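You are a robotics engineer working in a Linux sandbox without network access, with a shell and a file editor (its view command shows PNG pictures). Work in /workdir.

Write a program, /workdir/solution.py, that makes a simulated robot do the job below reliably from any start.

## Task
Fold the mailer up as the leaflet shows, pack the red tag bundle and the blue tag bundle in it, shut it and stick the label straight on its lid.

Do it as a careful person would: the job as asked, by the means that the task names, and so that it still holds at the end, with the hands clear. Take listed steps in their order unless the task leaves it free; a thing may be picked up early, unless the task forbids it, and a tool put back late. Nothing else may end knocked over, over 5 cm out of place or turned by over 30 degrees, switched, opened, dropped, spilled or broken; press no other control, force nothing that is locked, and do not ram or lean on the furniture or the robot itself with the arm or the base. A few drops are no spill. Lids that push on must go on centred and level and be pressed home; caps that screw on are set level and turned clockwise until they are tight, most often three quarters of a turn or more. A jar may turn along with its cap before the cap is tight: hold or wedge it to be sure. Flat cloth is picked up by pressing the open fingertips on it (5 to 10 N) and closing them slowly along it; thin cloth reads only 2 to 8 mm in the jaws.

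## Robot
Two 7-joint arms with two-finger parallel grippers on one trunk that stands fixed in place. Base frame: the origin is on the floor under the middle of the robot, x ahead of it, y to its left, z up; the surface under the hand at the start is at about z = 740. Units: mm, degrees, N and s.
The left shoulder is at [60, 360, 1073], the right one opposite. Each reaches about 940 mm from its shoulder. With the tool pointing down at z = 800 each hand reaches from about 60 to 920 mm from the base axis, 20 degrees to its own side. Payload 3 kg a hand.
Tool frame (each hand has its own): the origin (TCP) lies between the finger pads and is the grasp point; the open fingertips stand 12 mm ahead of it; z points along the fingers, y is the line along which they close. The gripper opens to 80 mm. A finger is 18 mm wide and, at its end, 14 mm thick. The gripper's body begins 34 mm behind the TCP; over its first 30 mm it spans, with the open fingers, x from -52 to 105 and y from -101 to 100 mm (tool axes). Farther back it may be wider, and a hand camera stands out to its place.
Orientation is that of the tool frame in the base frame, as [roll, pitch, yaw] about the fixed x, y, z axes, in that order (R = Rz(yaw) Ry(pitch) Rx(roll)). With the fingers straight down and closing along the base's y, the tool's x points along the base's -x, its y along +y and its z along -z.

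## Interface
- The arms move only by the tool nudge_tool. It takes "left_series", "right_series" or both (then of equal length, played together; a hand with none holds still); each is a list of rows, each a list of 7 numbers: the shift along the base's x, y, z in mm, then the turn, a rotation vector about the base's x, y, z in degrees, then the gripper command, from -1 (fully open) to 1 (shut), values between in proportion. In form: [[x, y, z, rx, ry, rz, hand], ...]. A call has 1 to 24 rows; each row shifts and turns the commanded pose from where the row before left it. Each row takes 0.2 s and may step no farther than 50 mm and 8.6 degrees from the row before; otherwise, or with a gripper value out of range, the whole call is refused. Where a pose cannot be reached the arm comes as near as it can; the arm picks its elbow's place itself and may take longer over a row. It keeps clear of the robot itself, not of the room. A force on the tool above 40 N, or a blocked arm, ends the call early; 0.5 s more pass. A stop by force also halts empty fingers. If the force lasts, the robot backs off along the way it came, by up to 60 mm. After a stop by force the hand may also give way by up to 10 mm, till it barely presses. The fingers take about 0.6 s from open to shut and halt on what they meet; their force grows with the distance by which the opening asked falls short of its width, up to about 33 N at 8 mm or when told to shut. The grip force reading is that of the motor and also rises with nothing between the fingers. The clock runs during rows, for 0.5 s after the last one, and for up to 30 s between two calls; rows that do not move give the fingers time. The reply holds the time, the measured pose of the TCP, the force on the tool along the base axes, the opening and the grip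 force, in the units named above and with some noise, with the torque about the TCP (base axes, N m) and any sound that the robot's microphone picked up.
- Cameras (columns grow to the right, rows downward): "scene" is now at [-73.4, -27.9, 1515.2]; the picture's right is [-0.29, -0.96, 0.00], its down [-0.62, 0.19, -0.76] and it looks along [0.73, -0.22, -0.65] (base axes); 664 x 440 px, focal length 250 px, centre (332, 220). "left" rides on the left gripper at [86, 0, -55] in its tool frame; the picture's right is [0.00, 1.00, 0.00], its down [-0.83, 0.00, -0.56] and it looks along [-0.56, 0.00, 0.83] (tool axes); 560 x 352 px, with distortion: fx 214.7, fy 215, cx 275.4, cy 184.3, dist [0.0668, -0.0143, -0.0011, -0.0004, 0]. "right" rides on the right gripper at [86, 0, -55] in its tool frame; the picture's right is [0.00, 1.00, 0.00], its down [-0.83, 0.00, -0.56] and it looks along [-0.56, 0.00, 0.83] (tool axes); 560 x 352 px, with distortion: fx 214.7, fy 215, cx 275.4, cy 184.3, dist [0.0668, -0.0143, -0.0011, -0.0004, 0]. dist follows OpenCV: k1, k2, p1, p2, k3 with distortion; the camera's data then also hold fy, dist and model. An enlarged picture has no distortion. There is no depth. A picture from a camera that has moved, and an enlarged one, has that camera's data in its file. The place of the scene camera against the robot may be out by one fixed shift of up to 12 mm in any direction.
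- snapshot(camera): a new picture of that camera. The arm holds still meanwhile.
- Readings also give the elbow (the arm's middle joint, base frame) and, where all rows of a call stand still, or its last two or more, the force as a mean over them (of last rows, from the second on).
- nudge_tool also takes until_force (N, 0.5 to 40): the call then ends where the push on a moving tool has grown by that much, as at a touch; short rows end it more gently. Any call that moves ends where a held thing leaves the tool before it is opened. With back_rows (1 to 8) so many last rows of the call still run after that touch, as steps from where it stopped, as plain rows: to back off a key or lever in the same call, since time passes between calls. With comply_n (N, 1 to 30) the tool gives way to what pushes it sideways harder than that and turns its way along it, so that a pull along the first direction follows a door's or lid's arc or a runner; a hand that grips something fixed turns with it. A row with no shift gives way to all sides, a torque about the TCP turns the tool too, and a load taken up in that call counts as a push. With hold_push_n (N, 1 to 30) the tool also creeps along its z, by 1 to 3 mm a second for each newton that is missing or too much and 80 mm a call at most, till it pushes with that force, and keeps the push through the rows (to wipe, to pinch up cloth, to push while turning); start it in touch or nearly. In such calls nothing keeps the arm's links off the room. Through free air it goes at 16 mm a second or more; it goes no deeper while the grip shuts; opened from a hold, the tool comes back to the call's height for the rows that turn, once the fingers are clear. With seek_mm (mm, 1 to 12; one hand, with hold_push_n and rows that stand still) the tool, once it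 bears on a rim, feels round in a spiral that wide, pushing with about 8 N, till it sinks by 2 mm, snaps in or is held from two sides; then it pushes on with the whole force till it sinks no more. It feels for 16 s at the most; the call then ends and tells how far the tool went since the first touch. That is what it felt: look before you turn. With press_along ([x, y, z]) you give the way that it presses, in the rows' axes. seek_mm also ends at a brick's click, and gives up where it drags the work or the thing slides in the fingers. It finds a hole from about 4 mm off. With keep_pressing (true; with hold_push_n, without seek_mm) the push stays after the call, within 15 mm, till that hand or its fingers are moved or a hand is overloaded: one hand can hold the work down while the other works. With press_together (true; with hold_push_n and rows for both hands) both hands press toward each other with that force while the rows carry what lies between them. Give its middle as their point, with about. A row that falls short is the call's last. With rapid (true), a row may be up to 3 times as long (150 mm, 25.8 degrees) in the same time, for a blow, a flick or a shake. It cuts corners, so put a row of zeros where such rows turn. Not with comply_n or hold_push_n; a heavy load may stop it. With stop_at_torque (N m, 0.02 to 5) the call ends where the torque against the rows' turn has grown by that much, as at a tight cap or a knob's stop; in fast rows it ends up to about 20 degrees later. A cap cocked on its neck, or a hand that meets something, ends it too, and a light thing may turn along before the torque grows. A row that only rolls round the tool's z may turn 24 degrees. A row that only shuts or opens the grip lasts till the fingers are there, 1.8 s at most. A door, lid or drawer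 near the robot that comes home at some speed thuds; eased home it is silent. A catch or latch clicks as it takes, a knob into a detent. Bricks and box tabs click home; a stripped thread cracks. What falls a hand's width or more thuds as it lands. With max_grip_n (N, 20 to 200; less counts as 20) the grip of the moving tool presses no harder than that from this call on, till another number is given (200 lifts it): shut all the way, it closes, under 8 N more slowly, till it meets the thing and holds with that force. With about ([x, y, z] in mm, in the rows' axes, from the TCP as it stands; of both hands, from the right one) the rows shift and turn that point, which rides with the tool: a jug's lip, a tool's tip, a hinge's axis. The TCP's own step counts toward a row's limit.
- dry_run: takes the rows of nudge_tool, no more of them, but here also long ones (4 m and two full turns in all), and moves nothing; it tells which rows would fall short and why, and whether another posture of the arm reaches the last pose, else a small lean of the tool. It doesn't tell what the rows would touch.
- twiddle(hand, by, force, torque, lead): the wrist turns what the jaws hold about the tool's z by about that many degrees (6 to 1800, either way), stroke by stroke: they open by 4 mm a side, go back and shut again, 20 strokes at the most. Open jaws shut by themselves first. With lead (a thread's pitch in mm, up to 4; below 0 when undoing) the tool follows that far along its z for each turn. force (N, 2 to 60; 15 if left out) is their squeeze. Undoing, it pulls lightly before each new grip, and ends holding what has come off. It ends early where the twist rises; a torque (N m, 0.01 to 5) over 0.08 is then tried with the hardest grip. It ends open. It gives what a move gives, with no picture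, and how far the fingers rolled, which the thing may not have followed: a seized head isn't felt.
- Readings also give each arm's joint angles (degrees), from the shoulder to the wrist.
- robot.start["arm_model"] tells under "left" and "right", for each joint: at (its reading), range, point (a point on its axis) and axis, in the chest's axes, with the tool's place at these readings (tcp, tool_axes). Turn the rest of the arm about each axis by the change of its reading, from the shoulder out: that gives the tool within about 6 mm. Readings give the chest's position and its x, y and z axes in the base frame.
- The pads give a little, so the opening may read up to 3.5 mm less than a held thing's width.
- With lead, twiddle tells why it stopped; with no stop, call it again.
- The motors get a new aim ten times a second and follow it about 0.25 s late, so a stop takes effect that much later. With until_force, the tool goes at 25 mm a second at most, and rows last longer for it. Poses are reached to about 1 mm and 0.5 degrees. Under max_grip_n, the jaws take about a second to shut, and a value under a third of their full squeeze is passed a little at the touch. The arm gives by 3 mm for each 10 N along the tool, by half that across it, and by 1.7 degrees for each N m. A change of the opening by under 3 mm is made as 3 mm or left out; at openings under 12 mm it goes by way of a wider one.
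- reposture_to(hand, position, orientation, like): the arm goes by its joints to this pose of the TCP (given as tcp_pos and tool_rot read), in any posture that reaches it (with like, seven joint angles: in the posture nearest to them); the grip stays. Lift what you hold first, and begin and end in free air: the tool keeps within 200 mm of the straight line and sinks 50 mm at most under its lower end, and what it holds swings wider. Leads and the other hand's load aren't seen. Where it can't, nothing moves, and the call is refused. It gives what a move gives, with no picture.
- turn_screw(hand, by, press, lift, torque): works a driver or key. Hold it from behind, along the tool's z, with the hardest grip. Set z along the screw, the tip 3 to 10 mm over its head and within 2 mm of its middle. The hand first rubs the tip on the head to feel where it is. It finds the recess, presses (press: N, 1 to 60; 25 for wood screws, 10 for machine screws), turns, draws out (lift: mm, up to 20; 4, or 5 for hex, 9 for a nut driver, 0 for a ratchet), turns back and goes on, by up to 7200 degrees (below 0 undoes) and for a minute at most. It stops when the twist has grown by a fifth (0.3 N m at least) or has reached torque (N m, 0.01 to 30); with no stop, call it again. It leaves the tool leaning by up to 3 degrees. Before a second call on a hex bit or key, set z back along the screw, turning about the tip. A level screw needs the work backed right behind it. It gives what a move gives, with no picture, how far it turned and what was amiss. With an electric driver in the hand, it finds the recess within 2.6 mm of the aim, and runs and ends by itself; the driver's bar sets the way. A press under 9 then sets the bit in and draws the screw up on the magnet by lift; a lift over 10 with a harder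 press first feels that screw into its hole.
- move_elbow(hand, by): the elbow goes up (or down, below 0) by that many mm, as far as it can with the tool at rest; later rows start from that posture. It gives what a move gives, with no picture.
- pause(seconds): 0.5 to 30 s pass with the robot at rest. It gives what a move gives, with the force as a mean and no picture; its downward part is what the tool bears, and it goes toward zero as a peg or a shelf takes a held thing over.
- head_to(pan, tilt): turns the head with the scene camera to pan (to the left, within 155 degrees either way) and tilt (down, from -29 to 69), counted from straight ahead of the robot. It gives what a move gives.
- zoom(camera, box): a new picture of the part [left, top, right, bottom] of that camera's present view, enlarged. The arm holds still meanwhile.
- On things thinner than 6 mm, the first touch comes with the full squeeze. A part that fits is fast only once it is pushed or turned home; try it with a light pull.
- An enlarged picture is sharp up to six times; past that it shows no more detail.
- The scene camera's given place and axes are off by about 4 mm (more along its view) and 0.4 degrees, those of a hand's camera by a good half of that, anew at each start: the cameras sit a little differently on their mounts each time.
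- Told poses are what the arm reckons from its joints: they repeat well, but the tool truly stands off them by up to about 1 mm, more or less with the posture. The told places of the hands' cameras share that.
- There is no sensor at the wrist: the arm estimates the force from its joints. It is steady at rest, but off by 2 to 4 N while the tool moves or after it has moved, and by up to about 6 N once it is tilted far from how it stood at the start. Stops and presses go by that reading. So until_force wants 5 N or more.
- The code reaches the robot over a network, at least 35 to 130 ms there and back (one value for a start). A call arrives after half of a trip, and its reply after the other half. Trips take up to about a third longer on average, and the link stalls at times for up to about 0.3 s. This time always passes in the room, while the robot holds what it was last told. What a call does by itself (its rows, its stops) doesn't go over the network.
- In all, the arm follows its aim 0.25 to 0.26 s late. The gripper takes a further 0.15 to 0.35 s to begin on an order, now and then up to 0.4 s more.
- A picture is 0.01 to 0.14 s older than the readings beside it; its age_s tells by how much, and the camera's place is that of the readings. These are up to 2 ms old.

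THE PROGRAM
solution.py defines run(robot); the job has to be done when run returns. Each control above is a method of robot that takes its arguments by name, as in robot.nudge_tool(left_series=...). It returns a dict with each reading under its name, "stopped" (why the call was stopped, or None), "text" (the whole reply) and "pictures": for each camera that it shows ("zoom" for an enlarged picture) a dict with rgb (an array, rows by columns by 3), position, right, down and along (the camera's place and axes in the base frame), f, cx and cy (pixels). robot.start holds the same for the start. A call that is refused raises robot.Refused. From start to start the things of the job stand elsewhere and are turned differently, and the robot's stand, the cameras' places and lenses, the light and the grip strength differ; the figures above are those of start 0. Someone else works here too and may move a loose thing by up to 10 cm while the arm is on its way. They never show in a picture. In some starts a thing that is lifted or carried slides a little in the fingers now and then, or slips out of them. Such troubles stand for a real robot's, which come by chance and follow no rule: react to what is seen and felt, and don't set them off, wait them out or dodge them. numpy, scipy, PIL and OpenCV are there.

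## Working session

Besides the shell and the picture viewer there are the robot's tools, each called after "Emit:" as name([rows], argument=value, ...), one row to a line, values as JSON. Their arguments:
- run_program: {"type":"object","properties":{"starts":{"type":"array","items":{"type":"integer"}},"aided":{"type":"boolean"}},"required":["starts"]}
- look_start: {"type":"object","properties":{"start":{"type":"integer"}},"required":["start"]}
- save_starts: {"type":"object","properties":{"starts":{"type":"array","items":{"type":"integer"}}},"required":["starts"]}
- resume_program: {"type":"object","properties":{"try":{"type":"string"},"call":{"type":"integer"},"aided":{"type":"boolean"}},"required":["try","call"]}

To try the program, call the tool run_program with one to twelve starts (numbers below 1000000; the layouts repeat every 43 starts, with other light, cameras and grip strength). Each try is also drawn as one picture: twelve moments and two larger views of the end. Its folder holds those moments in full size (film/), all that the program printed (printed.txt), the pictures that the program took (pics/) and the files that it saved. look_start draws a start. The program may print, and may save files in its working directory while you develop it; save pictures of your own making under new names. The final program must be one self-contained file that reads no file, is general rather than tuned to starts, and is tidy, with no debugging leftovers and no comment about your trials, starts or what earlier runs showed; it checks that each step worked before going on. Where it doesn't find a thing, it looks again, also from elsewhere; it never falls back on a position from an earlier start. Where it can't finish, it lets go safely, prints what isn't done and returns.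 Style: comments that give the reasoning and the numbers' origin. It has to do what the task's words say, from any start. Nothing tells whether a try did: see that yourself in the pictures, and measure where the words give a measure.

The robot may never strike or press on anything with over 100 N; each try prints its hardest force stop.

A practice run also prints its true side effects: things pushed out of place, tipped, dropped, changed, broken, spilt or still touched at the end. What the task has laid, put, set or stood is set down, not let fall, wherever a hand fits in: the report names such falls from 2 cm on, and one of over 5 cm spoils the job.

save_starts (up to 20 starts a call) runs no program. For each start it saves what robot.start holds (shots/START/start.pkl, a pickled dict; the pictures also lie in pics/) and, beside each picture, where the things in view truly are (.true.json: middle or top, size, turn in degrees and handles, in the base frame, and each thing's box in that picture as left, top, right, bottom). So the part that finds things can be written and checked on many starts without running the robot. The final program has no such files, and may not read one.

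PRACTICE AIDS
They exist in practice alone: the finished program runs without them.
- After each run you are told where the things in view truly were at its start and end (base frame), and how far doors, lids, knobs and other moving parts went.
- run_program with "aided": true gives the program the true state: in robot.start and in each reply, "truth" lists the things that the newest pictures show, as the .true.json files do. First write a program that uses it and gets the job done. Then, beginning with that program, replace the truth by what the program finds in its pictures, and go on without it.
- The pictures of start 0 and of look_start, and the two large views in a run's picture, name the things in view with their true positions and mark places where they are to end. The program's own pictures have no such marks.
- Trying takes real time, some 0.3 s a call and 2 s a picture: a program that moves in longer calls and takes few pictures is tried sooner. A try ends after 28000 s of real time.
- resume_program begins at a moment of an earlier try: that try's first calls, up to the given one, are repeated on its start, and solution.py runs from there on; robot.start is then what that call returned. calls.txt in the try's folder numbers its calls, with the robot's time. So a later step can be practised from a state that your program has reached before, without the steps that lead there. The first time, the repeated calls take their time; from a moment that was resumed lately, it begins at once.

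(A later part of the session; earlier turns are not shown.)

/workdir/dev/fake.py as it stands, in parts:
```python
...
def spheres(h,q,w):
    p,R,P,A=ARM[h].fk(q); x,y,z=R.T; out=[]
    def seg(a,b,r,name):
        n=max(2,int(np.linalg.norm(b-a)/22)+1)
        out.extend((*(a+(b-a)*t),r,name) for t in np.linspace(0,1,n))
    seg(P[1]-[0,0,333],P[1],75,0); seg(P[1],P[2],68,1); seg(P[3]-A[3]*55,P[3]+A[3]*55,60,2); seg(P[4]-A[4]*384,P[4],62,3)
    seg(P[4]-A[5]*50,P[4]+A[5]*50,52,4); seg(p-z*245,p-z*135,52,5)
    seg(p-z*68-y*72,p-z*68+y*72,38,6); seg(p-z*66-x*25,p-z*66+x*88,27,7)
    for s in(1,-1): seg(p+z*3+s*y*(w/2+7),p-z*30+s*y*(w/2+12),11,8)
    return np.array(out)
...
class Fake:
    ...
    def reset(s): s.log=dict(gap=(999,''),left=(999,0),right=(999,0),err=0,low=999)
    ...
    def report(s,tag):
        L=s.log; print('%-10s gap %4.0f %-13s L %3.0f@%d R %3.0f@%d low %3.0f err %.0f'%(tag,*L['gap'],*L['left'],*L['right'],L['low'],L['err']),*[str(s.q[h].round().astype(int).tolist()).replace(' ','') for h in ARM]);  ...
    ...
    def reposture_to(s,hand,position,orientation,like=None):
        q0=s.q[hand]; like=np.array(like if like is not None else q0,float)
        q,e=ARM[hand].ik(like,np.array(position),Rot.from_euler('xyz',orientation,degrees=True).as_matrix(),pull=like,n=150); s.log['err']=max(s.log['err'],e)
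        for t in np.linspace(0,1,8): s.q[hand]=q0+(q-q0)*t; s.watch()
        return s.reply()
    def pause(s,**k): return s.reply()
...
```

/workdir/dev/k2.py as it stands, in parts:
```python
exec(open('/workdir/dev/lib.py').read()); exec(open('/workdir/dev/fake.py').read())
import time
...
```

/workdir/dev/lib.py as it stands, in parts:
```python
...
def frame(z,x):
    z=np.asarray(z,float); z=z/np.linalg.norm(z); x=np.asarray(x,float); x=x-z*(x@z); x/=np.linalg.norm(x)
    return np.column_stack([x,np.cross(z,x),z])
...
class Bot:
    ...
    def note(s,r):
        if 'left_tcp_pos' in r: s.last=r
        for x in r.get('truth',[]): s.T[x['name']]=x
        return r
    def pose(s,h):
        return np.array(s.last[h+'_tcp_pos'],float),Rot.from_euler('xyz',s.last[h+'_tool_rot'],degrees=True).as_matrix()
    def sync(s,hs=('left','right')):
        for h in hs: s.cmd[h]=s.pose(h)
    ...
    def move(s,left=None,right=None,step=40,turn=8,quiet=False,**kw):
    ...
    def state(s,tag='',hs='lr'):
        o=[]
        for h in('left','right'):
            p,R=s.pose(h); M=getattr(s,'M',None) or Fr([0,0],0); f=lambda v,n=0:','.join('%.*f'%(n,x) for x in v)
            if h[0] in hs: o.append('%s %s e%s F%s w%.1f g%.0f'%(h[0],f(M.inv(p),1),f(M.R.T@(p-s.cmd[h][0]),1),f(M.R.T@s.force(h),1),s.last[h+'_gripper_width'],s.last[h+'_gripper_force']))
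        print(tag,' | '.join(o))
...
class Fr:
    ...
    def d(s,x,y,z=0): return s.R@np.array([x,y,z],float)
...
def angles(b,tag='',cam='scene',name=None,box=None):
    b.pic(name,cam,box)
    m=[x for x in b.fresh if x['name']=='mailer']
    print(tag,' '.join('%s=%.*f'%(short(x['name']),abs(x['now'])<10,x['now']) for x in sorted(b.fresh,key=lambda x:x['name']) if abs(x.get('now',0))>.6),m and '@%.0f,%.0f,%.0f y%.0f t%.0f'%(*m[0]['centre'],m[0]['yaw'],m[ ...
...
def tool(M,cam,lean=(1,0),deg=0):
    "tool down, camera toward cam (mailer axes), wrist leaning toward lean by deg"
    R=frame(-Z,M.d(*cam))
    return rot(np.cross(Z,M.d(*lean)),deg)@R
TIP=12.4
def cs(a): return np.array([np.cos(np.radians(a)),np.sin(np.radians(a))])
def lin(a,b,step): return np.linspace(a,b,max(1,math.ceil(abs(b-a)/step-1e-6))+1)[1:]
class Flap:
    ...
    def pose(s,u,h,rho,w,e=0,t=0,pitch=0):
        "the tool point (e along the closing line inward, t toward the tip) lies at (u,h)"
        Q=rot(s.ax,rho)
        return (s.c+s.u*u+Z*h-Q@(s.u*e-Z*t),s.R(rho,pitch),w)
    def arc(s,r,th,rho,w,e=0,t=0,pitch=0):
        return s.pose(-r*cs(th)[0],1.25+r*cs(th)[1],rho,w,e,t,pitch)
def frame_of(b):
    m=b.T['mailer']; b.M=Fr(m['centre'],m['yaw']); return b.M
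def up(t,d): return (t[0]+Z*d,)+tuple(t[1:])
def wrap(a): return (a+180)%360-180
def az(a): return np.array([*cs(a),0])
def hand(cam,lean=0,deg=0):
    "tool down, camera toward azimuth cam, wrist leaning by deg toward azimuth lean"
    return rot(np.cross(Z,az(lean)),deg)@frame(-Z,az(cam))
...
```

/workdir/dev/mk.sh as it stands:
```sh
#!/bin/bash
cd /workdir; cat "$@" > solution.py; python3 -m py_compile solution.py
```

View /workdir/t.png

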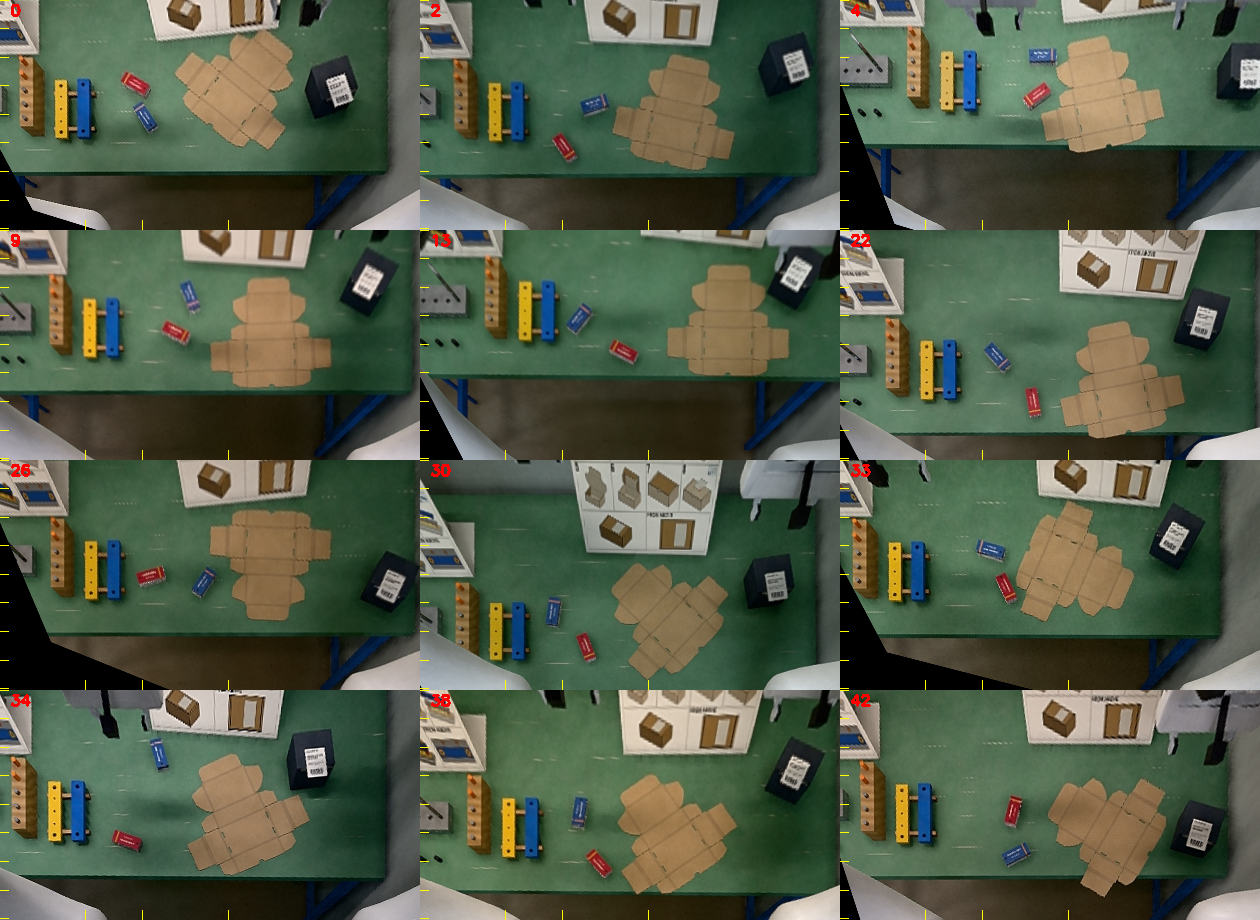

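```bash
cd /workdir; cat >> dev/lib.py <<'E'
def posture(b,h,pose,like):
    p,R=pose[:2]
    r=b.note(b.r.reposture_to(hand=h,position=[float(v) for v in p],orientation=[float(v) for v in Rot.from_matrix(R).as_euler('xyz',degrees=True)],like=[float(v) for v in like]))
    b.sync([h])
    if r['stopped']: print('   ! posture',r['stopped']); raise Abort
def mark(b,tag,cam=None,hs='lr',name=None):
    if hasattr(b.r,'report'): return b.r.report(tag)
    if hs: b.state(tag,hs)
    if cam: angles(b,'  ',cam,name)
def wait(b,s): b.note(b.r.pause(seconds=s))
HOME=dict(left=(np.array([430,430,1030.]),hand(180)),right=(np.array([430,-430,1030.]),hand(180)))
QH=dict(left=[5,0,5,140,0,40,10],right=[-5,0,-5,140,0,40,-10])
def home(b,h): posture(b,h,HOME[h],QH[h])
E
cat > dev/s1.py <<'E'
def drag(b,goal,depth=2.5):
    RL,RR=hand(90,90,15),hand(270,270,15)
    for k in range(9):
        angles(b,'drag'); M=frame_of(b)
        turn=wrap(goal.yaw-M.yaw); c0=M(0,40,0); d=goal(0,40,0)-c0
        miss=(goal(44,-111,0)-M(44,-111,0))[0]
        if abs(turn)<7 and abs(miss)<7 and abs(d[1])<15: break
        da=np.clip(turn*1.25+8*np.sign(turn)*(abs(turn)>4),-70,70); n=np.linalg.norm(d); c1=c0+d*(1+min(.1*n+4,12)/n); r=105
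        def at(s,z):
            c=c0+(c1-c0)*s; d=r*az(90+da*(s-.5))
            return (c+d+Z*z,RL,0),(c-d+Z*z,RR,0)
        def go(l,**kw): b.move(left=[x[0] for x in l],right=[x[1] for x in l],**kw)
        go([at(0,150)]); go([at(0,23)]*2); b.sync(); go([at(0,16.8-depth)]*2,step=3)
        n=max(np.linalg.norm(c1-c0)+abs(np.radians(da))*r,1)/8
        go([at(s,16.8-depth) for s in lin(0,1,1/n)]); b.state('end')
        go([at(1,25)],step=4); go([at(1,120)])
        b.move(left=(b.cmd['left'][0]+[0,120,30],),right=(b.cmd['right'][0]+[0,-120,30],))
def edge_of(b):
    return {561:437,395:285,576:437,601:485}[round(b.T['mailer']['centre'][0])]
def park(b,xe):
    for n,y in(('red tag bundle',380),('blue tag bundle',490)):
        t=b.T[n]; p=np.array([*t['centre'][:2],740+17.]); a=180+(t['yaw']+90)%180-90-30
        a=a+30 if a+30>100 else a+210
        R=hand(a); q=np.array([xe+52,y,740+17.5]); R2=hand(90)
        b.move(left=[(p+Z*130,R,70),(p,R,70)]); b.move(left=[(p,R,0)]*5,max_grip_n=20); b.state('grip','l')
        b.move(left=[(p+Z*90,),(q+Z*90,R2),(q+Z*10,)]); b.move(left=[(q,),(q,R2,60),(q,),(q,)],step=5); b.move(left=(q+Z*130,),max_grip_n=200)
def run(robot):
    b=Bot(robot); xe=edge_of(b); park(b,xe); drag(b,Fr([min(xe-35,380)+111,94],-90))
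E
cat > dev/s2.py <<'E'
XA=44; XB=-45; WALL=82
def front_pinch(G,th,w=0,h=0,beta=0):
    return Flap(G(XA,54-108*cs(beta)[0],h+108*cs(beta)[1]),G.d(0,1),G.d(1,0)).arc(46,th,th-90,w)
def places(b,xe):
    b.xe=xe; x=500+(xe-285)*.4; b.H=Fr([x-20,0],-20); b.W=Fr([x,50],-80)
def front_wall(b,M):
    b.M=M; F=Flap(M(XA,54,0),M.d(0,1),M.d(1,0)); L=165; w=40; rho=-27; K=54
    hold=lambda z,y=80:(M(-35,y,z),tool(M,(0,-1),(0,1),35),80)
    hook=lambda th,out=0:F.arc(L+out,th,rho,w,-w/2,TIP-15)
    posture(b,'left',hold(200,140),[-15,52,40,107,-20,66,36]); posture(b,'right',up(hook(-2,out=25),170),[15,40,40,133,-105,40,52]); mark(b,'above',hs='')
    b.move(right=[hook(-2,out=25)]*2,left=[hold(26)]*2); b.sync()
    b.move(right=[hook(-3)]*2,left=[hold(13)]*2,step=6); mark(b,'held')
    b.move(right=[hook(t) for t in lin(-3,K,3)]); mark(b,'kink','right')
    pin=lambda beta,w=0:front_pinch(M,90+rho,w,beta=beta)
    b.move(right=[pin(K-2,20),pin(K-2),pin(K-2),pin(K-2)]); mark(b,'pinch','right'); wait(b,3)
    b.move(right=[pin(t) for t in lin(K-2,30,5)])
    b.move(left=[hold(40,90),hold(200,140)]); mark(b,'let go',hs='')
    G=Fr([max(M.c[0],b.xe+110),M.c[1]],M.yaw); b.M=G
    b.move(right=[front_pinch(G,70,beta=30)]+[front_pinch(G,70,beta=t) for t in lin(30,0,5)],step=15); mark(b,'down','right','r')
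    home(b,'left')
    b.move(right=[front_pinch(G,t) for t in lin(70,126,5)]); mark(b,'126','right','r'); wait(b,4)
    b.move(right=[front_pinch(G,t) for t in lin(126,80,6)]); mark(b,'80','right','r')
    b.M=H=b.H; b.move(right=[front_pinch(Fr(G.c+(H.c-G.c)*t,G.yaw+(H.yaw-G.yaw)*t),80,h=1) for t in lin(0,1,.08)],step=20); mark(b,'turned','right','r')
def tuck_pinch(G,th,w=0,h=0,back=0,lag=0,s=1,pitch=25):
    F=Flap(G(s*XB,54,h),G.d(0,-1),G.d(-s,0))
    e=162*np.array([-cs(th)[0],cs(th)[1]])+(40+back)*np.array([-cs(th-lag)[0],cs(th-lag)[1]])
    return F.pose(e[0],e[1]+1.25,th-lag-90,w,pitch=pitch)
def back_wall(b,t0=31):
    b.M=G=b.H; W=b.W
    posture(b,'left',up(tuck_pinch(G,t0+10,80,back=70),60),[10,40,0,110,60,90,-60]); mark(b,'ready','left',name='c0')
    b.move(left=[tuck_pinch(G,t0,80,back=60),tuck_pinch(G,t0,80)]); b.move(left=[tuck_pinch(G,t0,0)]*4); mark(b,'pinch')
    b.move(left=[tuck_pinch(G,t,h=-1.5) for t in lin(t0,100,4)]); mark(b,'fold','left'); wait(b,3)
    b.move(left=[tuck_pinch(G,t) for t in lin(100,WALL,4)])
    way=[Fr(G.c+(W.c-G.c)*t,G.yaw+(W.yaw-G.yaw)*t) for t in lin(0,1,.07)]; b.M=W
    b.move(left=[tuck_pinch(F,WALL,h=1) for F in way],right=[front_pinch(F,80,h=1) for F in way],step=20); mark(b,'carried','right')
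    b.move(left=tuck_pinch(W,WALL,h=-4),step=2); mark(b,'pressed')
    p,R,_=front_pinch(W,75)
    b.move(right=[(p,R,0)]+[(p,R,40)]*3+[(p-R[:,2]*70,)]); mark(b,'free','right')
def ear(G,s,back,wall,th,r,h,w,e=0,t=0,yaw=None,pitch=0,cam=1):
    "the tool point (e along the closing line toward the ear's outer side, t toward the tip) lies r from the hinge and h up it"
    k=1 if back else -1
    v=G.d(0,k*cs(wall)[0],cs(wall)[1]); n=G.d(0,-k*cs(wall)[1],cs(wall)[0]); x=G.d(s,0)
    along=lambda a:x*cs(a)[0]+n*cs(a)[1]
    yaw=th if yaw is None else yaw
    R=frame(-v*cs(pitch)[0]-along(yaw)*cs(pitch)[1],cam*along(yaw))
    c=G(85*s,54*k,1.25)+v*h+along(th)*r
    return c-along(yaw-90)*e-R[:,2]*t,R,w
def ears(b,s,F=75):
    W=b.M=b.W; h='right' if s>0 else 'left'; go=lambda l,**k:b.move(**{h:l},**k)
    def push(th):
        f=lambda a,v:np.interp(th,a,v)
        return ear(W,s,True,WALL,th,f([0,90,140],[34,34,42]),f([0,90,140],[26,28,30]),80,e=f([90,140],[38.75,30]),t=8,yaw=np.clip(th,0,90),pitch=f([0,45,90],[33,30,24]))
    p,R,w=push(-18); out=(p+W.d(60*s,0,45),R,w)
    posture(b,h,up(out,120),mirror(s,[0,30,0,120,-30,60,70])); go([out,push(-18)]); b.sync([h]); mark(b,'behind',h)
    go([push(t) for t in lin(-18,138,6)]); mark(b,'back ear',h); wait(b,4)
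    go([push(t) for t in lin(138,70,10)]+[(push(70)[0]+W.d(10*s,-30,90),)]); mark(b,'out',h,h[0])
    pin=lambda th,w=0,hh=38:ear(W,s,False,F+3,th,35,hh,w,cam=-1)
    go([pin(0,60,120),pin(0,60)]); go([pin(0)]*4); mark(b,'pinch',h,h[0])
    go([pin(t) for t in lin(0,138,7)]); mark(b,'front ear',h); wait(b,4)
    go([pin(t) for t in lin(138,82,7)]+[pin(82,30)]*3+[pin(82,30,110)]); mark(b,'ears',h)
def mirror(s,q): return [v*(s if k%2==0 else 1) for k,v in enumerate(q)]
def run(robot):
    b=Bot(robot); angles(b); places(b,437); front_wall(b,frame_of(b)); back_wall(b); ears(b,1)
E
cat > dev/sim.py <<'E'
import sys
for f in('lib','fake','card','s2','s3'):
    try: exec(open(f'/workdir/dev/{f}.py').read())
    except FileNotFoundError: pass
for xe in map(int,sys.argv[1].split(',')):
    print('== xe',xe); b=Bot(Fake()); b.move(left=(np.array([500,330,900]),hand(90,90,15)),right=(np.array([500,-130,900]),hand(270,270,15))); b.r.reset()
    places(b,xe); M=Fr([min(xe-35,380)+111,94],-90); exec(sys.argv[2])
E
python3 dev/sim.py 285,485 "front_wall(b,M); back_wall(b); ears(b,1)"
```

```text
== xe 285
   ! ['']
above      gap   41 hand/hand     L  26@4 R  25@4 low -18 err 0 [-25,30,52,110,-7,82,33] [26,-2,44,149,-49,32,22]
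   ! ['']
   ! ['']
held       gap   68 cam/hand      L  52@4 R  27@4 low -155 err 0 [-17,45,42,122,-18,58,38] [31,34,32,136,-95,40,56]
   ! ['']
kink       gap   52 wrist/hand    L  52@4 R  32@4 low -155 err 0 [-17,45,42,122,-18,58,38] [19,11,39,141,-67,32,25]
   ! ['']
pinch      gap   61 wrist/hand    L  52@4 R  33@4 low -155 err 0 [-17,45,42,122,-18,58,38] [20,13,38,141,-70,33,29]
   ! ['']
   ! ['']
let go     gap   58 cam/hand      L  52@4 R  33@4 low -155 err 0 [-25,30,53,110,-7,82,33] [23,18,38,141,-77,34,38]
   ! ['']
down       gap   71 finger/hand   L  64@4 R  34@4 low 119 err 0 [-25,30,53,110,-7,82,33] [22,28,32,136,-80,30,35]
   ! ['']
126        gap   99 finger/hand   L  21@4 R  33@8 low  94 err 0 [-3,-28,-7,153,-4,55,-7] [-7,57,54,113,-23,59,-30]
   ! ['']
80         gap  227 hand/flange   L  21@4 R  31@8 low 106 err 0 [-3,-28,-7,153,-4,55,-7] [17,29,34,135,-63,26,16]
   ! ['']
turned     gap  266 hand/flange   L  21@4 R  22@8 low 129 err 0 [-3,-28,-7,153,-4,55,-7] [-22,41,46,131,-59,23,-89]
ready      gap  237 finger/hand   L  21@4 R  28@8 low  52 err 0 [3,-3,-5,143,71,57,-62] [-22,41,46,131,-59,23,-89]
   ! ['']
   ! ['']
pinch      gap  173 finger/hand   L  32@4 R  28@8 low -147 err 0 [3,20,-4,139,87,63,-81] [-22,41,46,131,-59,23,-89]
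   ! ['']
fold       gap  -64 fore/hand     L   7@8 R  28@8 low -127 err 0 [2,1,38,144,-52,22,65] [-22,41,46,131,-59,23,-89]
   ! ['']
   ! ['']
carried    gap  -40 fore/hand     L   7@8 R  23@8 low -51 err 0 [15,12,6,125,37,42,-85] [7,32,31,131,-61,23,-11]
   ! ['']
pressed    gap   77 hand/flange   L  46@8 R  28@8 low  45 err 0 [15,13,6,125,38,41,-86] [7,32,31,131,-61,23,-11]
   ! ['']
free       gap   71 hand/hand     L  46@8 R  24@8 low  45 err 0 [15,13,6,125,38,41,-86] [5,18,35,139,-55,21,-11]
   ! ['']
behind     gap   71 hand/hand     L  46@8 R  23@2 low  45 err 0 [15,13,6,125,38,41,-86] [-43,76,64,117,-53,40,-51]
   ! ['']
   ! ['']
back ear   gap   21 hand/flange   L  46@8 R  10@8 low  45 err 0 [15,13,6,125,38,41,-86] [8,41,30,115,-67,27,80]
   ! ['']
out        gap   27 hand/flange   L  46@8 R  18@8 low  45 err 0 [15,13,6,125,38,41,-86] [-12,24,44,135,-58,14,52]
   ! ['']
   ! ['']
pinch      gap   55 hand/hand     L  46@8 R   0@7 low  45 err 1 [15,13,6,125,38,41,-86] [55,26,-15,144,15,1,108]
   ! ['']
front ear  gap   79 hand/flange   L  46@8 R   6@8 low  45 err 0 [15,13,6,125,38,41,-86] [34,28,3,132,-38,11,15]
   ! ['']
ears       gap   65 hand/hand     L  46@8 R  12@8 low  45 err 0 [15,13,6,125,38,41,-86] [39,15,-3,140,-18,15,51]
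== xe 485
   ! ['']
above      gap  118 hand/hand     L  26@4 R  33@4 low -18 err 0 [-10,50,43,74,-15,98,32] [-1,12,56,138,-65,35,18]
   ! ['']
   ! ['']
held       gap   68 cam/hand      L  41@2 R  37@4 low -99 err 0 [-11,58,38,92,-20,74,34] [13,43,37,126,-100,41,41]
   ! ['']
kink       gap   47 wrist/hand    L  41@2 R  42@8 low -99 err 0 [-11,58,38,92,-20,74,34] [1,26,47,127,-75,38,15]
   ! ['']
pinch      gap   56 wrist/hand    L  41@2 R  43@8 low -99 err 0 [-11,58,38,92,-20,74,34] [2,28,46,127,-78,38,18]
   ! ['']
   ! ['']
let go     gap   58 cam/hand      L  41@2 R  43@8 low -99 err 0 [-10,50,43,74,-15,98,32] [5,30,44,129,-84,38,26]
   ! ['']
down       gap    7 finger/hand   L  49@2 R  42@8 low 119 err 0 [-10,50,43,74,-15,98,32] [4,45,39,113,-79,37,9]
   ! ['']
126        gap   45 finger/hand   L  21@4 R  23@2 low  96 err 0 [-3,-28,-7,153,-4,55,-7] [3,76,52,64,-29,88,-42]
   ! ['']
80         gap  232 hand/flange   L  21@4 R  27@2 low 106 err 0 [-3,-28,-7,153,-4,55,-7] [1,48,42,109,-64,40,-7]
   ! ['']
turned     gap  248 hand/flange   L  21@4 R  38@8 low 129 err 0 [-3,-28,-7,153,-4,55,-7] [-28,55,54,116,-64,37,-94]
ready      gap  237 finger/hand   L  21@4 R  42@8 low  63 err 0 [6,9,-8,128,70,59,-59] [-28,55,54,116,-64,37,-94]
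   ! ['']
   ! ['']
pinch      gap  173 finger/hand   L  47@4 R  42@8 low -135 err 0 [4,28,-5,125,84,64,-74] [-28,55,54,116,-64,37,-94]
   ! ['']
fold       gap  -42 fore/hand     L  11@8 R  42@8 low -115 err 0 [73,11,-39,136,-33,16,45] [-28,55,54,116,-64,37,-94]
   ! ['']
   ! ['']
carried    gap  -20 fore/hand     L  11@8 R  37@8 low -37 err 0 [17,23,1,108,35,48,-84] [-8,44,44,118,-67,34,-17]
   ! ['']
pressed    gap   77 hand/flange   L  53@8 R  39@8 low  71 err 0 [17,24,1,108,35,48,-84] [-8,44,44,118,-67,34,-17]
   ! ['']
free       gap   71 hand/hand     L  53@8 R  35@8 low  71 err 0 [17,24,1,108,35,48,-84] [-12,32,49,127,-65,32,-14]
   ! ['']
behind     gap   71 hand/hand     L  53@8 R  24@2 low  71 err 0 [17,24,1,108,35,48,-84] [-33,75,61,101,-39,44,-62]
   ! ['']
   ! ['']
back ear   gap   21 hand/flange   L  53@8 R  12@8 low  71 err 0 [17,24,1,108,35,48,-84] [25,43,9,105,-36,21,54]
   ! ['']
out        gap   27 hand/flange   L  53@8 R  14@8 low  71 err 0 [17,24,1,108,35,48,-84] [2,27,27,125,-35,14,29]
   ! ['']
   ! ['']
pinch      gap   55 hand/hand     L  53@8 R   0@7 low  71 err 0 [17,24,1,108,35,48,-84] [38,31,-7,131,-7,7,118]
   ! ['']
front ear  gap   79 hand/flange   L  53@8 R   6@7 low  71 err 0 [17,24,1,108,35,48,-84] [14,37,19,119,-46,20,13]
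   ! ['']
ears       gap   65 hand/hand     L  53@8 R  21@8 low  71 err 0 [17,24,1,108,35,48,-84] [16,23,15,127,-28,22,53]
```

```bash
cd /workdir; python3 - <<'E'
for f in('lib','fake'): exec(open(f'/workdir/dev/{f}.py').read())
for h,q in(('right',[31,34,32,136,-95,40,56]),('left',[3,20,-4,139,87,63,-81]),('left',[-17,45,42,122,-18,58,38])):
    q=np.array(q,float); c=spheres(h,q,0); p,R,P,A=ARM[h].fk(q); print(p,R[:,2]); print(P)
    print([(PART[k],round((c[c[:,4]==k][:,2]-c[c[:,4]==k][:,3]).min()-740)) for k in range(9)])
E
```

```text
[272.9  50.7 742.5] [ 0.5 -0.  -0.9]
[[  60.  -360.  1073. ]
 [  60.  -360.  1073. ]
 [ 211.5 -269.  1334.9]
 [ 238.7 -201.6 1295.9]
 [ 241.3    1.5  959.7]
 [ 241.3    1.5  959.7]
 [ 226.5   50.7  831.1]]
[('base', -75), ('upper', 265), ('elbow', 480), ('fore', 158), ('wrist', 155), ('flange', 70), ('hand', -9), ('cam', 34), ('finger', -14)]
[517.  227.  846.1] [ 0.1 -0.9 -0.5]
[[  60.   360.  1073. ]
 [  60.   360.  1073. ]
 [ 168.   354.3 1370. ]
 [ 245.5  356.1 1341.7]
 [ 460.3  366.7 1013.1]
 [ 460.3  366.7 1013.1]
 [ 503.9  314.8  892.3]]
[('base', -75), ('upper', 265), ('elbow', 540), ('fore', -147), ('wrist', 203), ('flange', 116), ('hand', 38), ('cam', 90), ('finger', 88)]
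[435.7 125.7 755.1] [-0.6  0.  -0.8]
[[  60.   360.  1073. ]
 [  60.   360.  1073. ]
 [ 273.7  425.3 1296.4]
 [ 331.3  385.2 1253. ]
 [ 499.   177.9  964.6]
 [ 499.   177.9  964.6]
 [ 493.2  124.4  836.9]]
[('base', -75), ('upper', 265), ('elbow', 427), ('fore', -152), ('wrist', 155), ('flange', 74), ('hand', 32), ('cam', 28), ('finger', 2)]
```

```bash
cd /workdir; python3 - <<'E'
import re
f='dev/fake.py'; s=open(f).read()
s=s.replace("seg(P[4]-A[4]*384,P[4],62,3)","seg(P[4]-A[4]*384*np.sign(A[4]@(P[4]-P[3])),P[4],62,3)").replace("text=''","text='time_s'")
open(f,'w').write(s)
f='dev/lib.py'; s=open(f).read()
s=s.replace("[430,430,1030.]","[470,470,1030.]").replace("[430,-430,1030.]","[470,-470,1030.]").replace("left=[5,0,5,140,0,40,10],right=[-5,0,-5,140,0,40,-10]","left=[-12,-10,0,140,0,50,-12],right=[-12,-10,0,140,0,50,-12]")
open(f,'w').write(s)
f='dev/s2.py'; s=open(f).read()
s=s.replace("x=500+(xe-285)*.4; b.H=Fr([x-20,0],-20); b.W=Fr([x,50],-80)","b.H=Fr([490+(xe-285)*.35,0],-22); b.W=Fr([590,50],-72)")
s=s.replace("""    b.move(left=[hold(40,90),hold(200,140)]); mark(b,'let go',hs='')""","""    b.move(left=[hold(40,90),hold(200,140),(HOME['left'][0],)]); mark(b,'let go',hs='')""").replace("    home(b,'left')\n","")
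s=s.replace("""    b.move(left=[tuck_pinch(G,t,h=-1.5) for t in lin(t0,100,4)]); mark(b,'fold','left'); wait(b,3)
    b.move(left=[tuck_pinch(G,t) for t in lin(100,WALL,4)])
    way=[Fr(G.c+(W.c-G.c)*t,G.yaw+(W.yaw-G.yaw)*t) for t in lin(0,1,.07)]; b.M=W
    b.move(left=[tuck_pinch(F,WALL,h=1) for F in way],right=[front_pinch(F,80,h=1) for F in way],step=20); mark(b,'carried','right')
""","""    b.move(left=[tuck_pinch(G,t,h=-1.5) for t in lin(t0,55,4)]); mark(b,'55','left')
    way=[(Fr(G.c+(W.c-G.c)*t*t,G.yaw+(W.yaw-G.yaw)*t),55+35*t) for t in lin(0,1,.07)]; b.M=W
    b.move(left=[tuck_pinch(F,t) for F,t in way],right=[front_pinch(F,80,h=1) for F,t in way],step=20); mark(b,'carried','right')
    b.move(left=[tuck_pinch(W,t,h=-1.5) for t in lin(90,100,4)]); mark(b,'100'); wait(b,3)
    b.move(left=[tuck_pinch(W,t) for t in lin(100,WALL,4)])
""")
s=s.replace("f([0,90,140],[26,28,30]),80,e=f([90,140],[38.75,30]),t=8","f([0,90,140],[26,28,30]),w,e=w/2-f([90,140],[1.25,10]),t=8").replace("        f=lambda a,v:np.interp(th,a,v)\n","        f=lambda a,v:np.interp(th,a,v); w=f([90,138],[80,32])\n")
s=s.replace("mirror(s,[0,30,0,120,-30,60,70])","[10,45,20,110,-30,70,-40]").replace("def mirror(s,q): return [v*(s if k%2==0 else 1) for k,v in enumerate(q)]\n","")
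open(f,'w').write(s)
E
python3 dev/sim.py 285,485 "front_wall(b,M); back_wall(b); ears(b,1)"
```

```text
== xe 285
above      gap   41 hand/hand     L  26@4 R  25@4 low 212 err 0 [-25,30,52,110,-7,82,33] [26,-2,44,149,-49,32,22]
held       gap   68 cam/hand      L  52@4 R  27@4 low  68 err 0 [-17,45,42,122,-18,58,38] [31,34,32,136,-95,40,56]
kink       gap   52 wrist/hand    L  52@4 R  32@4 low  72 err 0 [-17,45,42,122,-18,58,38] [19,11,39,141,-67,32,25]
pinch      gap   61 wrist/hand    L  52@4 R  33@4 low  72 err 0 [-17,45,42,122,-18,58,38] [20,13,38,141,-70,33,29]
let go     gap   58 cam/hand      L  52@4 R  33@4 low  72 err 0 [-57,4,46,119,-9,93,-8] [23,18,38,141,-77,34,38]
down       gap  218 base/flange   L  55@4 R  34@4 low 119 err 0 [-57,4,46,119,-9,93,-8] [22,28,32,136,-80,30,35]
126        gap  244 base/flange   L  55@4 R  33@8 low  96 err 0 [-57,4,46,119,-9,93,-8] [-7,57,54,113,-23,59,-30]
80         gap  251 base/hand     L  55@4 R  31@8 low 106 err 0 [-57,4,46,119,-9,93,-8] [17,29,34,135,-63,26,16]
turned     gap  274 base/hand     L  55@4 R  22@8 low 129 err 0 [-57,4,46,119,-9,93,-8] [-21,41,45,130,-59,23,-87]
ready      gap  237 finger/hand   L  35@4 R  28@8 low 129 err 0 [4,1,-6,139,69,59,-61] [-21,41,45,130,-59,23,-87]
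pinch      gap  173 finger/hand   L  37@4 R  28@8 low 116 err 0 [3,22,-4,135,84,64,-79] [-21,41,45,130,-59,23,-87]
55         gap  143 finger/hand   L  30@4 R  28@8 low 129 err 0 [16,4,1,144,84,34,-71] [-21,41,45,130,-59,23,-87]
carried    gap   53 hand/flange   L  31@4 R  24@8 low 129 err 0 [20,16,2,121,37,31,-81] [0,40,33,118,-55,27,-33]
100        gap   33 hand/flange   L  20@8 R  32@8 low 129 err 0 [24,12,4,131,40,15,-83] [0,40,33,118,-55,27,-33]
pressed    gap   38 hand/flange   L  26@8 R  32@8 low 129 err 0 [17,22,1,111,37,43,-79] [0,40,33,118,-55,27,-33]
free       gap   71 hand/hand     L  48@8 R  26@8 low 124 err 0 [17,22,1,111,37,43,-79] [-3,28,36,127,-53,23,-31]
behind     gap   71 hand/hand     L  48@8 R  28@8 low  98 err 0 [17,22,1,111,37,43,-79] [-17,62,45,91,-9,48,-87]
back ear   gap   43 hand/flange   L  48@8 R  12@8 low  98 err 0 [17,22,1,111,37,43,-79] [45,44,-11,106,9,16,12]
out        gap   44 hand/flange   L  48@8 R  13@8 low 118 err 0 [17,22,1,111,37,43,-79] [25,25,7,123,7,13,-13]
pinch      gap   55 hand/hand     L  48@8 R  16@8 low 118 err 0 [17,22,1,111,37,43,-79] [51,35,-18,125,33,11,77]
front ear  gap   79 hand/flange   L  48@8 R  17@8 low 119 err 0 [17,22,1,111,37,43,-79] [31,36,2,119,-16,14,-18]
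ears       gap   65 hand/hand     L  48@8 R  19@8 low 124 err 0 [17,22,1,111,37,43,-79] [40,25,-9,124,2,20,21]
== xe 485
above      gap  118 hand/hand     L  26@4 R  33@4 low 226 err 0 [-10,50,43,74,-15,98,32] [-1,12,56,138,-65,35,18]
held       gap   68 cam/hand      L  41@2 R  37@4 low  68 err 0 [-11,58,38,92,-20,74,34] [13,43,37,126,-100,41,41]
kink       gap   47 wrist/hand    L  41@2 R  42@8 low  72 err 0 [-11,58,38,92,-20,74,34] [1,26,47,127,-75,38,15]
pinch      gap   56 wrist/hand    L  41@2 R  43@8 low  72 err 0 [-11,58,38,92,-20,74,34] [2,28,46,127,-78,38,18]
let go     gap   58 cam/hand      L  41@2 R  43@8 low  72 err 0 [-55,4,44,119,-9,93,-8] [5,30,44,129,-84,38,26]
down       gap  262 hand/flange   L  55@4 R  42@8 low 119 err 0 [-55,4,44,119,-9,93,-8] [4,45,39,113,-79,37,9]
126        gap  262 hand/flange   L  55@4 R  23@2 low  96 err 0 [-55,4,44,119,-9,93,-8] [3,76,52,64,-29,88,-42]
80         gap  262 hand/flange   L  55@4 R  27@2 low 106 err 0 [-55,4,44,119,-9,93,-8] [1,48,42,109,-64,40,-7]
turned     gap  279 hand/flange   L  55@4 R  38@8 low 129 err 0 [-55,4,44,119,-9,93,-8] [-28,54,53,117,-65,36,-91]
ready      gap  237 finger/hand   L  48@4 R  41@8 low 129 err 0 [6,11,-8,126,68,61,-58] [-28,54,53,117,-65,36,-91]
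pinch      gap  173 finger/hand   L  50@4 R  41@8 low 116 err 0 [4,29,-5,122,82,65,-73] [-28,54,53,117,-65,36,-91]
55         gap  143 finger/hand   L  41@8 R  41@8 low 129 err 0 [17,13,-3,133,78,36,-66] [-28,54,53,117,-65,36,-91]
carried    gap   53 hand/flange   L  37@8 R  36@8 low 129 err 0 [24,17,-3,121,39,32,-82] [-10,46,45,117,-67,34,-27]
100        gap   33 hand/flange   L  21@8 R  39@8 low 129 err 0 [28,12,0,131,42,16,-85] [-10,46,45,117,-67,34,-27]
pressed    gap   38 hand/flange   L  27@8 R  39@8 low 129 err 0 [21,22,-4,111,39,44,-80] [-10,46,45,117,-67,34,-27]
free       gap   71 hand/hand     L  49@8 R  34@8 low 124 err 0 [21,22,-4,111,39,44,-80] [-15,34,50,126,-65,30,-25]
behind     gap   71 hand/hand     L  49@8 R  35@8 low  98 err 0 [21,22,-4,111,39,44,-80] [-17,62,45,91,-9,48,-87]
back ear   gap   43 hand/flange   L  49@8 R  12@8 low  98 err 0 [21,22,-4,111,39,44,-80] [45,44,-11,106,9,16,12]
out        gap   44 hand/flange   L  49@8 R  13@8 low 118 err 0 [21,22,-4,111,39,44,-80] [25,25,7,123,7,13,-13]
pinch      gap   55 hand/hand     L  49@8 R  16@8 low 118 err 0 [21,22,-4,111,39,44,-80] [51,35,-18,125,33,11,77]
front ear  gap   79 hand/flange   L  49@8 R  17@8 low 119 err 0 [21,22,-4,111,39,44,-80] [31,36,2,119,-16,14,-18]
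ears       gap   65 hand/hand     L  49@8 R  19@8 low 124 err 0 [21,22,-4,111,39,44,-80] [40,25,-9,124,2,20,21]
```

```bash
cd /workdir; sed -i 's/lin(90,100,4)/lin(90,95,3)/; s/lin(100,WALL,4)/lin(95,WALL,4)/' dev/s2.py; cat > dev/r.py <<'E'
def run(robot):
    b=Bot(robot); xe=edge_of(b); places(b,xe); park(b,xe); drag(b,Fr([min(xe-35,380)+111,94],-90))
    front_wall(b,frame_of(b)); back_wall(b); ears(b,1)
E
dev/mk.sh dev/lib.py dev/s1.py dev/s2.py dev/r.py
```

```text
(no output)
```

Emit:
run_program(starts=[9], aided=true)

```text
start 9: the program crashed; ended at 57 s after 23 calls; force stops 0; side effects: none; picture: runs/056_start9/film.png
truly, at the start (base frame, mm): mailer middle [561.0, -145.0, 741.0], turned -88.0 degrees; red tag bundle middle [630.0, 182.0, 748.0], turned -117.0 degrees; mailer inside top [565.0, -145.0, 743.0], turned -88.0 degrees; blue tag bundle middle [755.0, 134.0, 748.0], turned -159.0 degrees; label middle [728.0, -439.0, 815.0], turned -119.0 degrees; mailer right back ear middle [646.0, -251.0, 741.0], turned to 0.0 degrees (shut 90.0, open 0.0); mailer right wall top middle [566.0, -294.0, 741.0], turned to 0.0 degrees (shut 90.0, open 0.0); mailer right inner wall middle [567.0, -326.0, 741.0], turned to 0.0 degrees (shut 90.0, open 0.0); mailer right outer wall middle [565.0, -262.0, 741.0], turned to -0.0 degrees (shut 90.0, open 0.0); mailer right lid wing middle [728.0, -238.0, 741.0], turned to 0.0 degrees (shut 90.0, open 0.0); mailer right front ear middle [483.0, -257.0, 741.0], turned to -0.0 degrees (shut 90.0, open 0.0); mailer back wall middle [644.0, -143.0, 741.0], turned to -0.0 degrees (shut 90.0, open 0.0); label feeder middle [764.0, -458.0, 777.0], turned -119.0 degrees; mailer lid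 middle [724.0, -140.0, 741.0], turned to -0.0 degrees (shut 90.0, open 0.0); mailer left inner wall middle [555.0, 35.0, 741.0], turned to 0.0 degrees (shut 90.0, open 0.0); mailer front wall middle [479.0, -148.0, 741.0], turned to 0.0 degrees (shut 90.0, open 0.0)
truly, at the end (base frame, mm): mailer middle [496.0, 93.0, 742.0], turned -90.0 degrees; red tag bundle middle [491.0, 378.0, 748.0], turned 90.0 degrees; mailer inside top [500.0, 93.0, 743.0], turned -90.0 degrees; blue tag bundle middle [490.0, 488.0, 748.0], turned 90.0 degrees; mailer front wall middle [414.0, 94.0, 742.0], turned to 0.0 degrees (shut 90.0, open 0.0); mailer right front ear middle [415.0, -15.0, 742.0], turned to 0.0 degrees (shut 90.0, open 0.0); mailer lid middle [660.0, 92.0, 742.0], turned to 0.0 degrees (shut 90.0, open 0.0); mailer back wall middle [579.0, 93.0, 741.0], turned to -0.0 degrees (shut 90.0, open 0.0); mailer left lid wing middle [661.0, 190.0, 742.0], turned to 0.0 degrees (shut 90.0, open 0.0); mailer right outer wall middle [496.0, -24.0, 741.0], turned to -0.0 degrees (shut 90.0, open 0.0); mailer left back ear middle [578.0, 201.0, 742.0], turned to 0.0 degrees (shut 90.0, open 0.0); mailer tuck flap middle [737.0, 92.0, 742.0], turned to 0.0 degrees (shut 90.0, open 0.0); mailer left front ear middle [416.0, 202.0, 742.0], turned to 0.0 degrees (shut 90.0, open 0.0); mailer right wall top middle [496.0, -56.0, 742.0], turned to 0.1 degrees (shut 90.0, open 0.0); mailer right lid wing middle [660.0, -6.0, 742.0], turned to 0.0 degrees (shut 90.0, open 0.0); mailer right inner wall middle [495.0, -87.0, 742.0], turned to 0.0 degrees (shut 90.0, open 0.0)
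truly, parts that move: mailer right back ear turns from 90 (shut) to 0 (open) degrees: 0 at the start, 0 to 0 on the way, 0 at the end; mailer right wall top turns from 90 (shut) to 0 (open) degrees: 0 at the start, 0 to 0.1 on the way, 0.1 at the end; mailer right inner wall turns from 90 (shut) to 0 (open) degrees: 0 at the start, 0 to 0 on the way, 0 at the end; mailer right outer wall turns from 90 (shut) to 0 (open) degrees: -0 at the start, -0 to -0 on the way, -0 at the end; mailer right lid wing turns from 90 (shut) to 0 (open) degrees: 0 at the start, 0 to 0 on the way, 0 at the end; mailer right front ear turns from 90 (shut) to 0 (open) degrees: -0 at the start, -0 to -0 on the way, 0 at the end; mailer back wall turns from 90 (shut) to 0 (open) degrees: -0 at the start, -0 to -0 on the way, -0 at the end; mailer lid turns from 90 (shut) to 0 (open) degrees: -0 at the start, -0 to -0 on the way, 0 at the end
grip l 630.1,182.4,17.4 e0.1,0.4,0.4 F0.1,1.3,1.5 w37.4 g20
grip l 755.6,134.1,16.8 e0.6,0.1,-0.2 F0.0,-0.2,0.9 w37.6 g20
drag  @561,-145,741 y-88 t0
end l -354.4,-16.9,16.9 e1.9,1.7,2.6 F3.5,1.2,6.8 w0.0 g27 | r -143.8,-30.4,17.3 e2.8,0.2,3.0 F6.0,-0.2,11.4 w0.0 g31
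drag  @496,93,742 y-90 t0
Traceback (most recent call last):
  File "solution.py", line 222, in run
    front_wall(b,frame_of(b)); back_wall(b); ears(b,1)
    ~~~~~~~~~~^^^^^^^^^^^^^^^
  File "solution.py", line 167, in front_wall
    posture(b,'left',hold(200,140),[-15,52,40,107,-20,66,36]); posture(b,'right',up(hook(-2,out=25),170),[15,40,40,133,-105,40,52]); mark(b,'above',hs='')
                                                                                                                                     ~~~~^^^^^^^^^^^^^^^^^
  File "solution.py", line 123, in mark
    if hasattr(b.r,'report'): return b.r.report(tag)
                                     ~~~~~~~~~~^^^^^
TypeError: Robot.__getattr__.<locals>.call() takes 0 positional arguments but 1 was given
```

```bash
cd /workdir; sed -i "s/if hasattr(b.r,'report'): return/if type(b.r).__name__=='Fake': return/" dev/lib.py; cat > dev/r.py <<'E'
def run(robot):
    b=Bot(robot); places(b,437); angles(b)
    front_wall(b,frame_of(b)); back_wall(b); ears(b,1)
E
dev/mk.sh dev/lib.py dev/s2.py dev/r.py; tail -4 runs/056*/calls.txt
```

```text
20 50.4 s nudge_tool
21 50.5 s snapshot
22 54.1 s reposture_to
23 57.4 s reposture_to
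```

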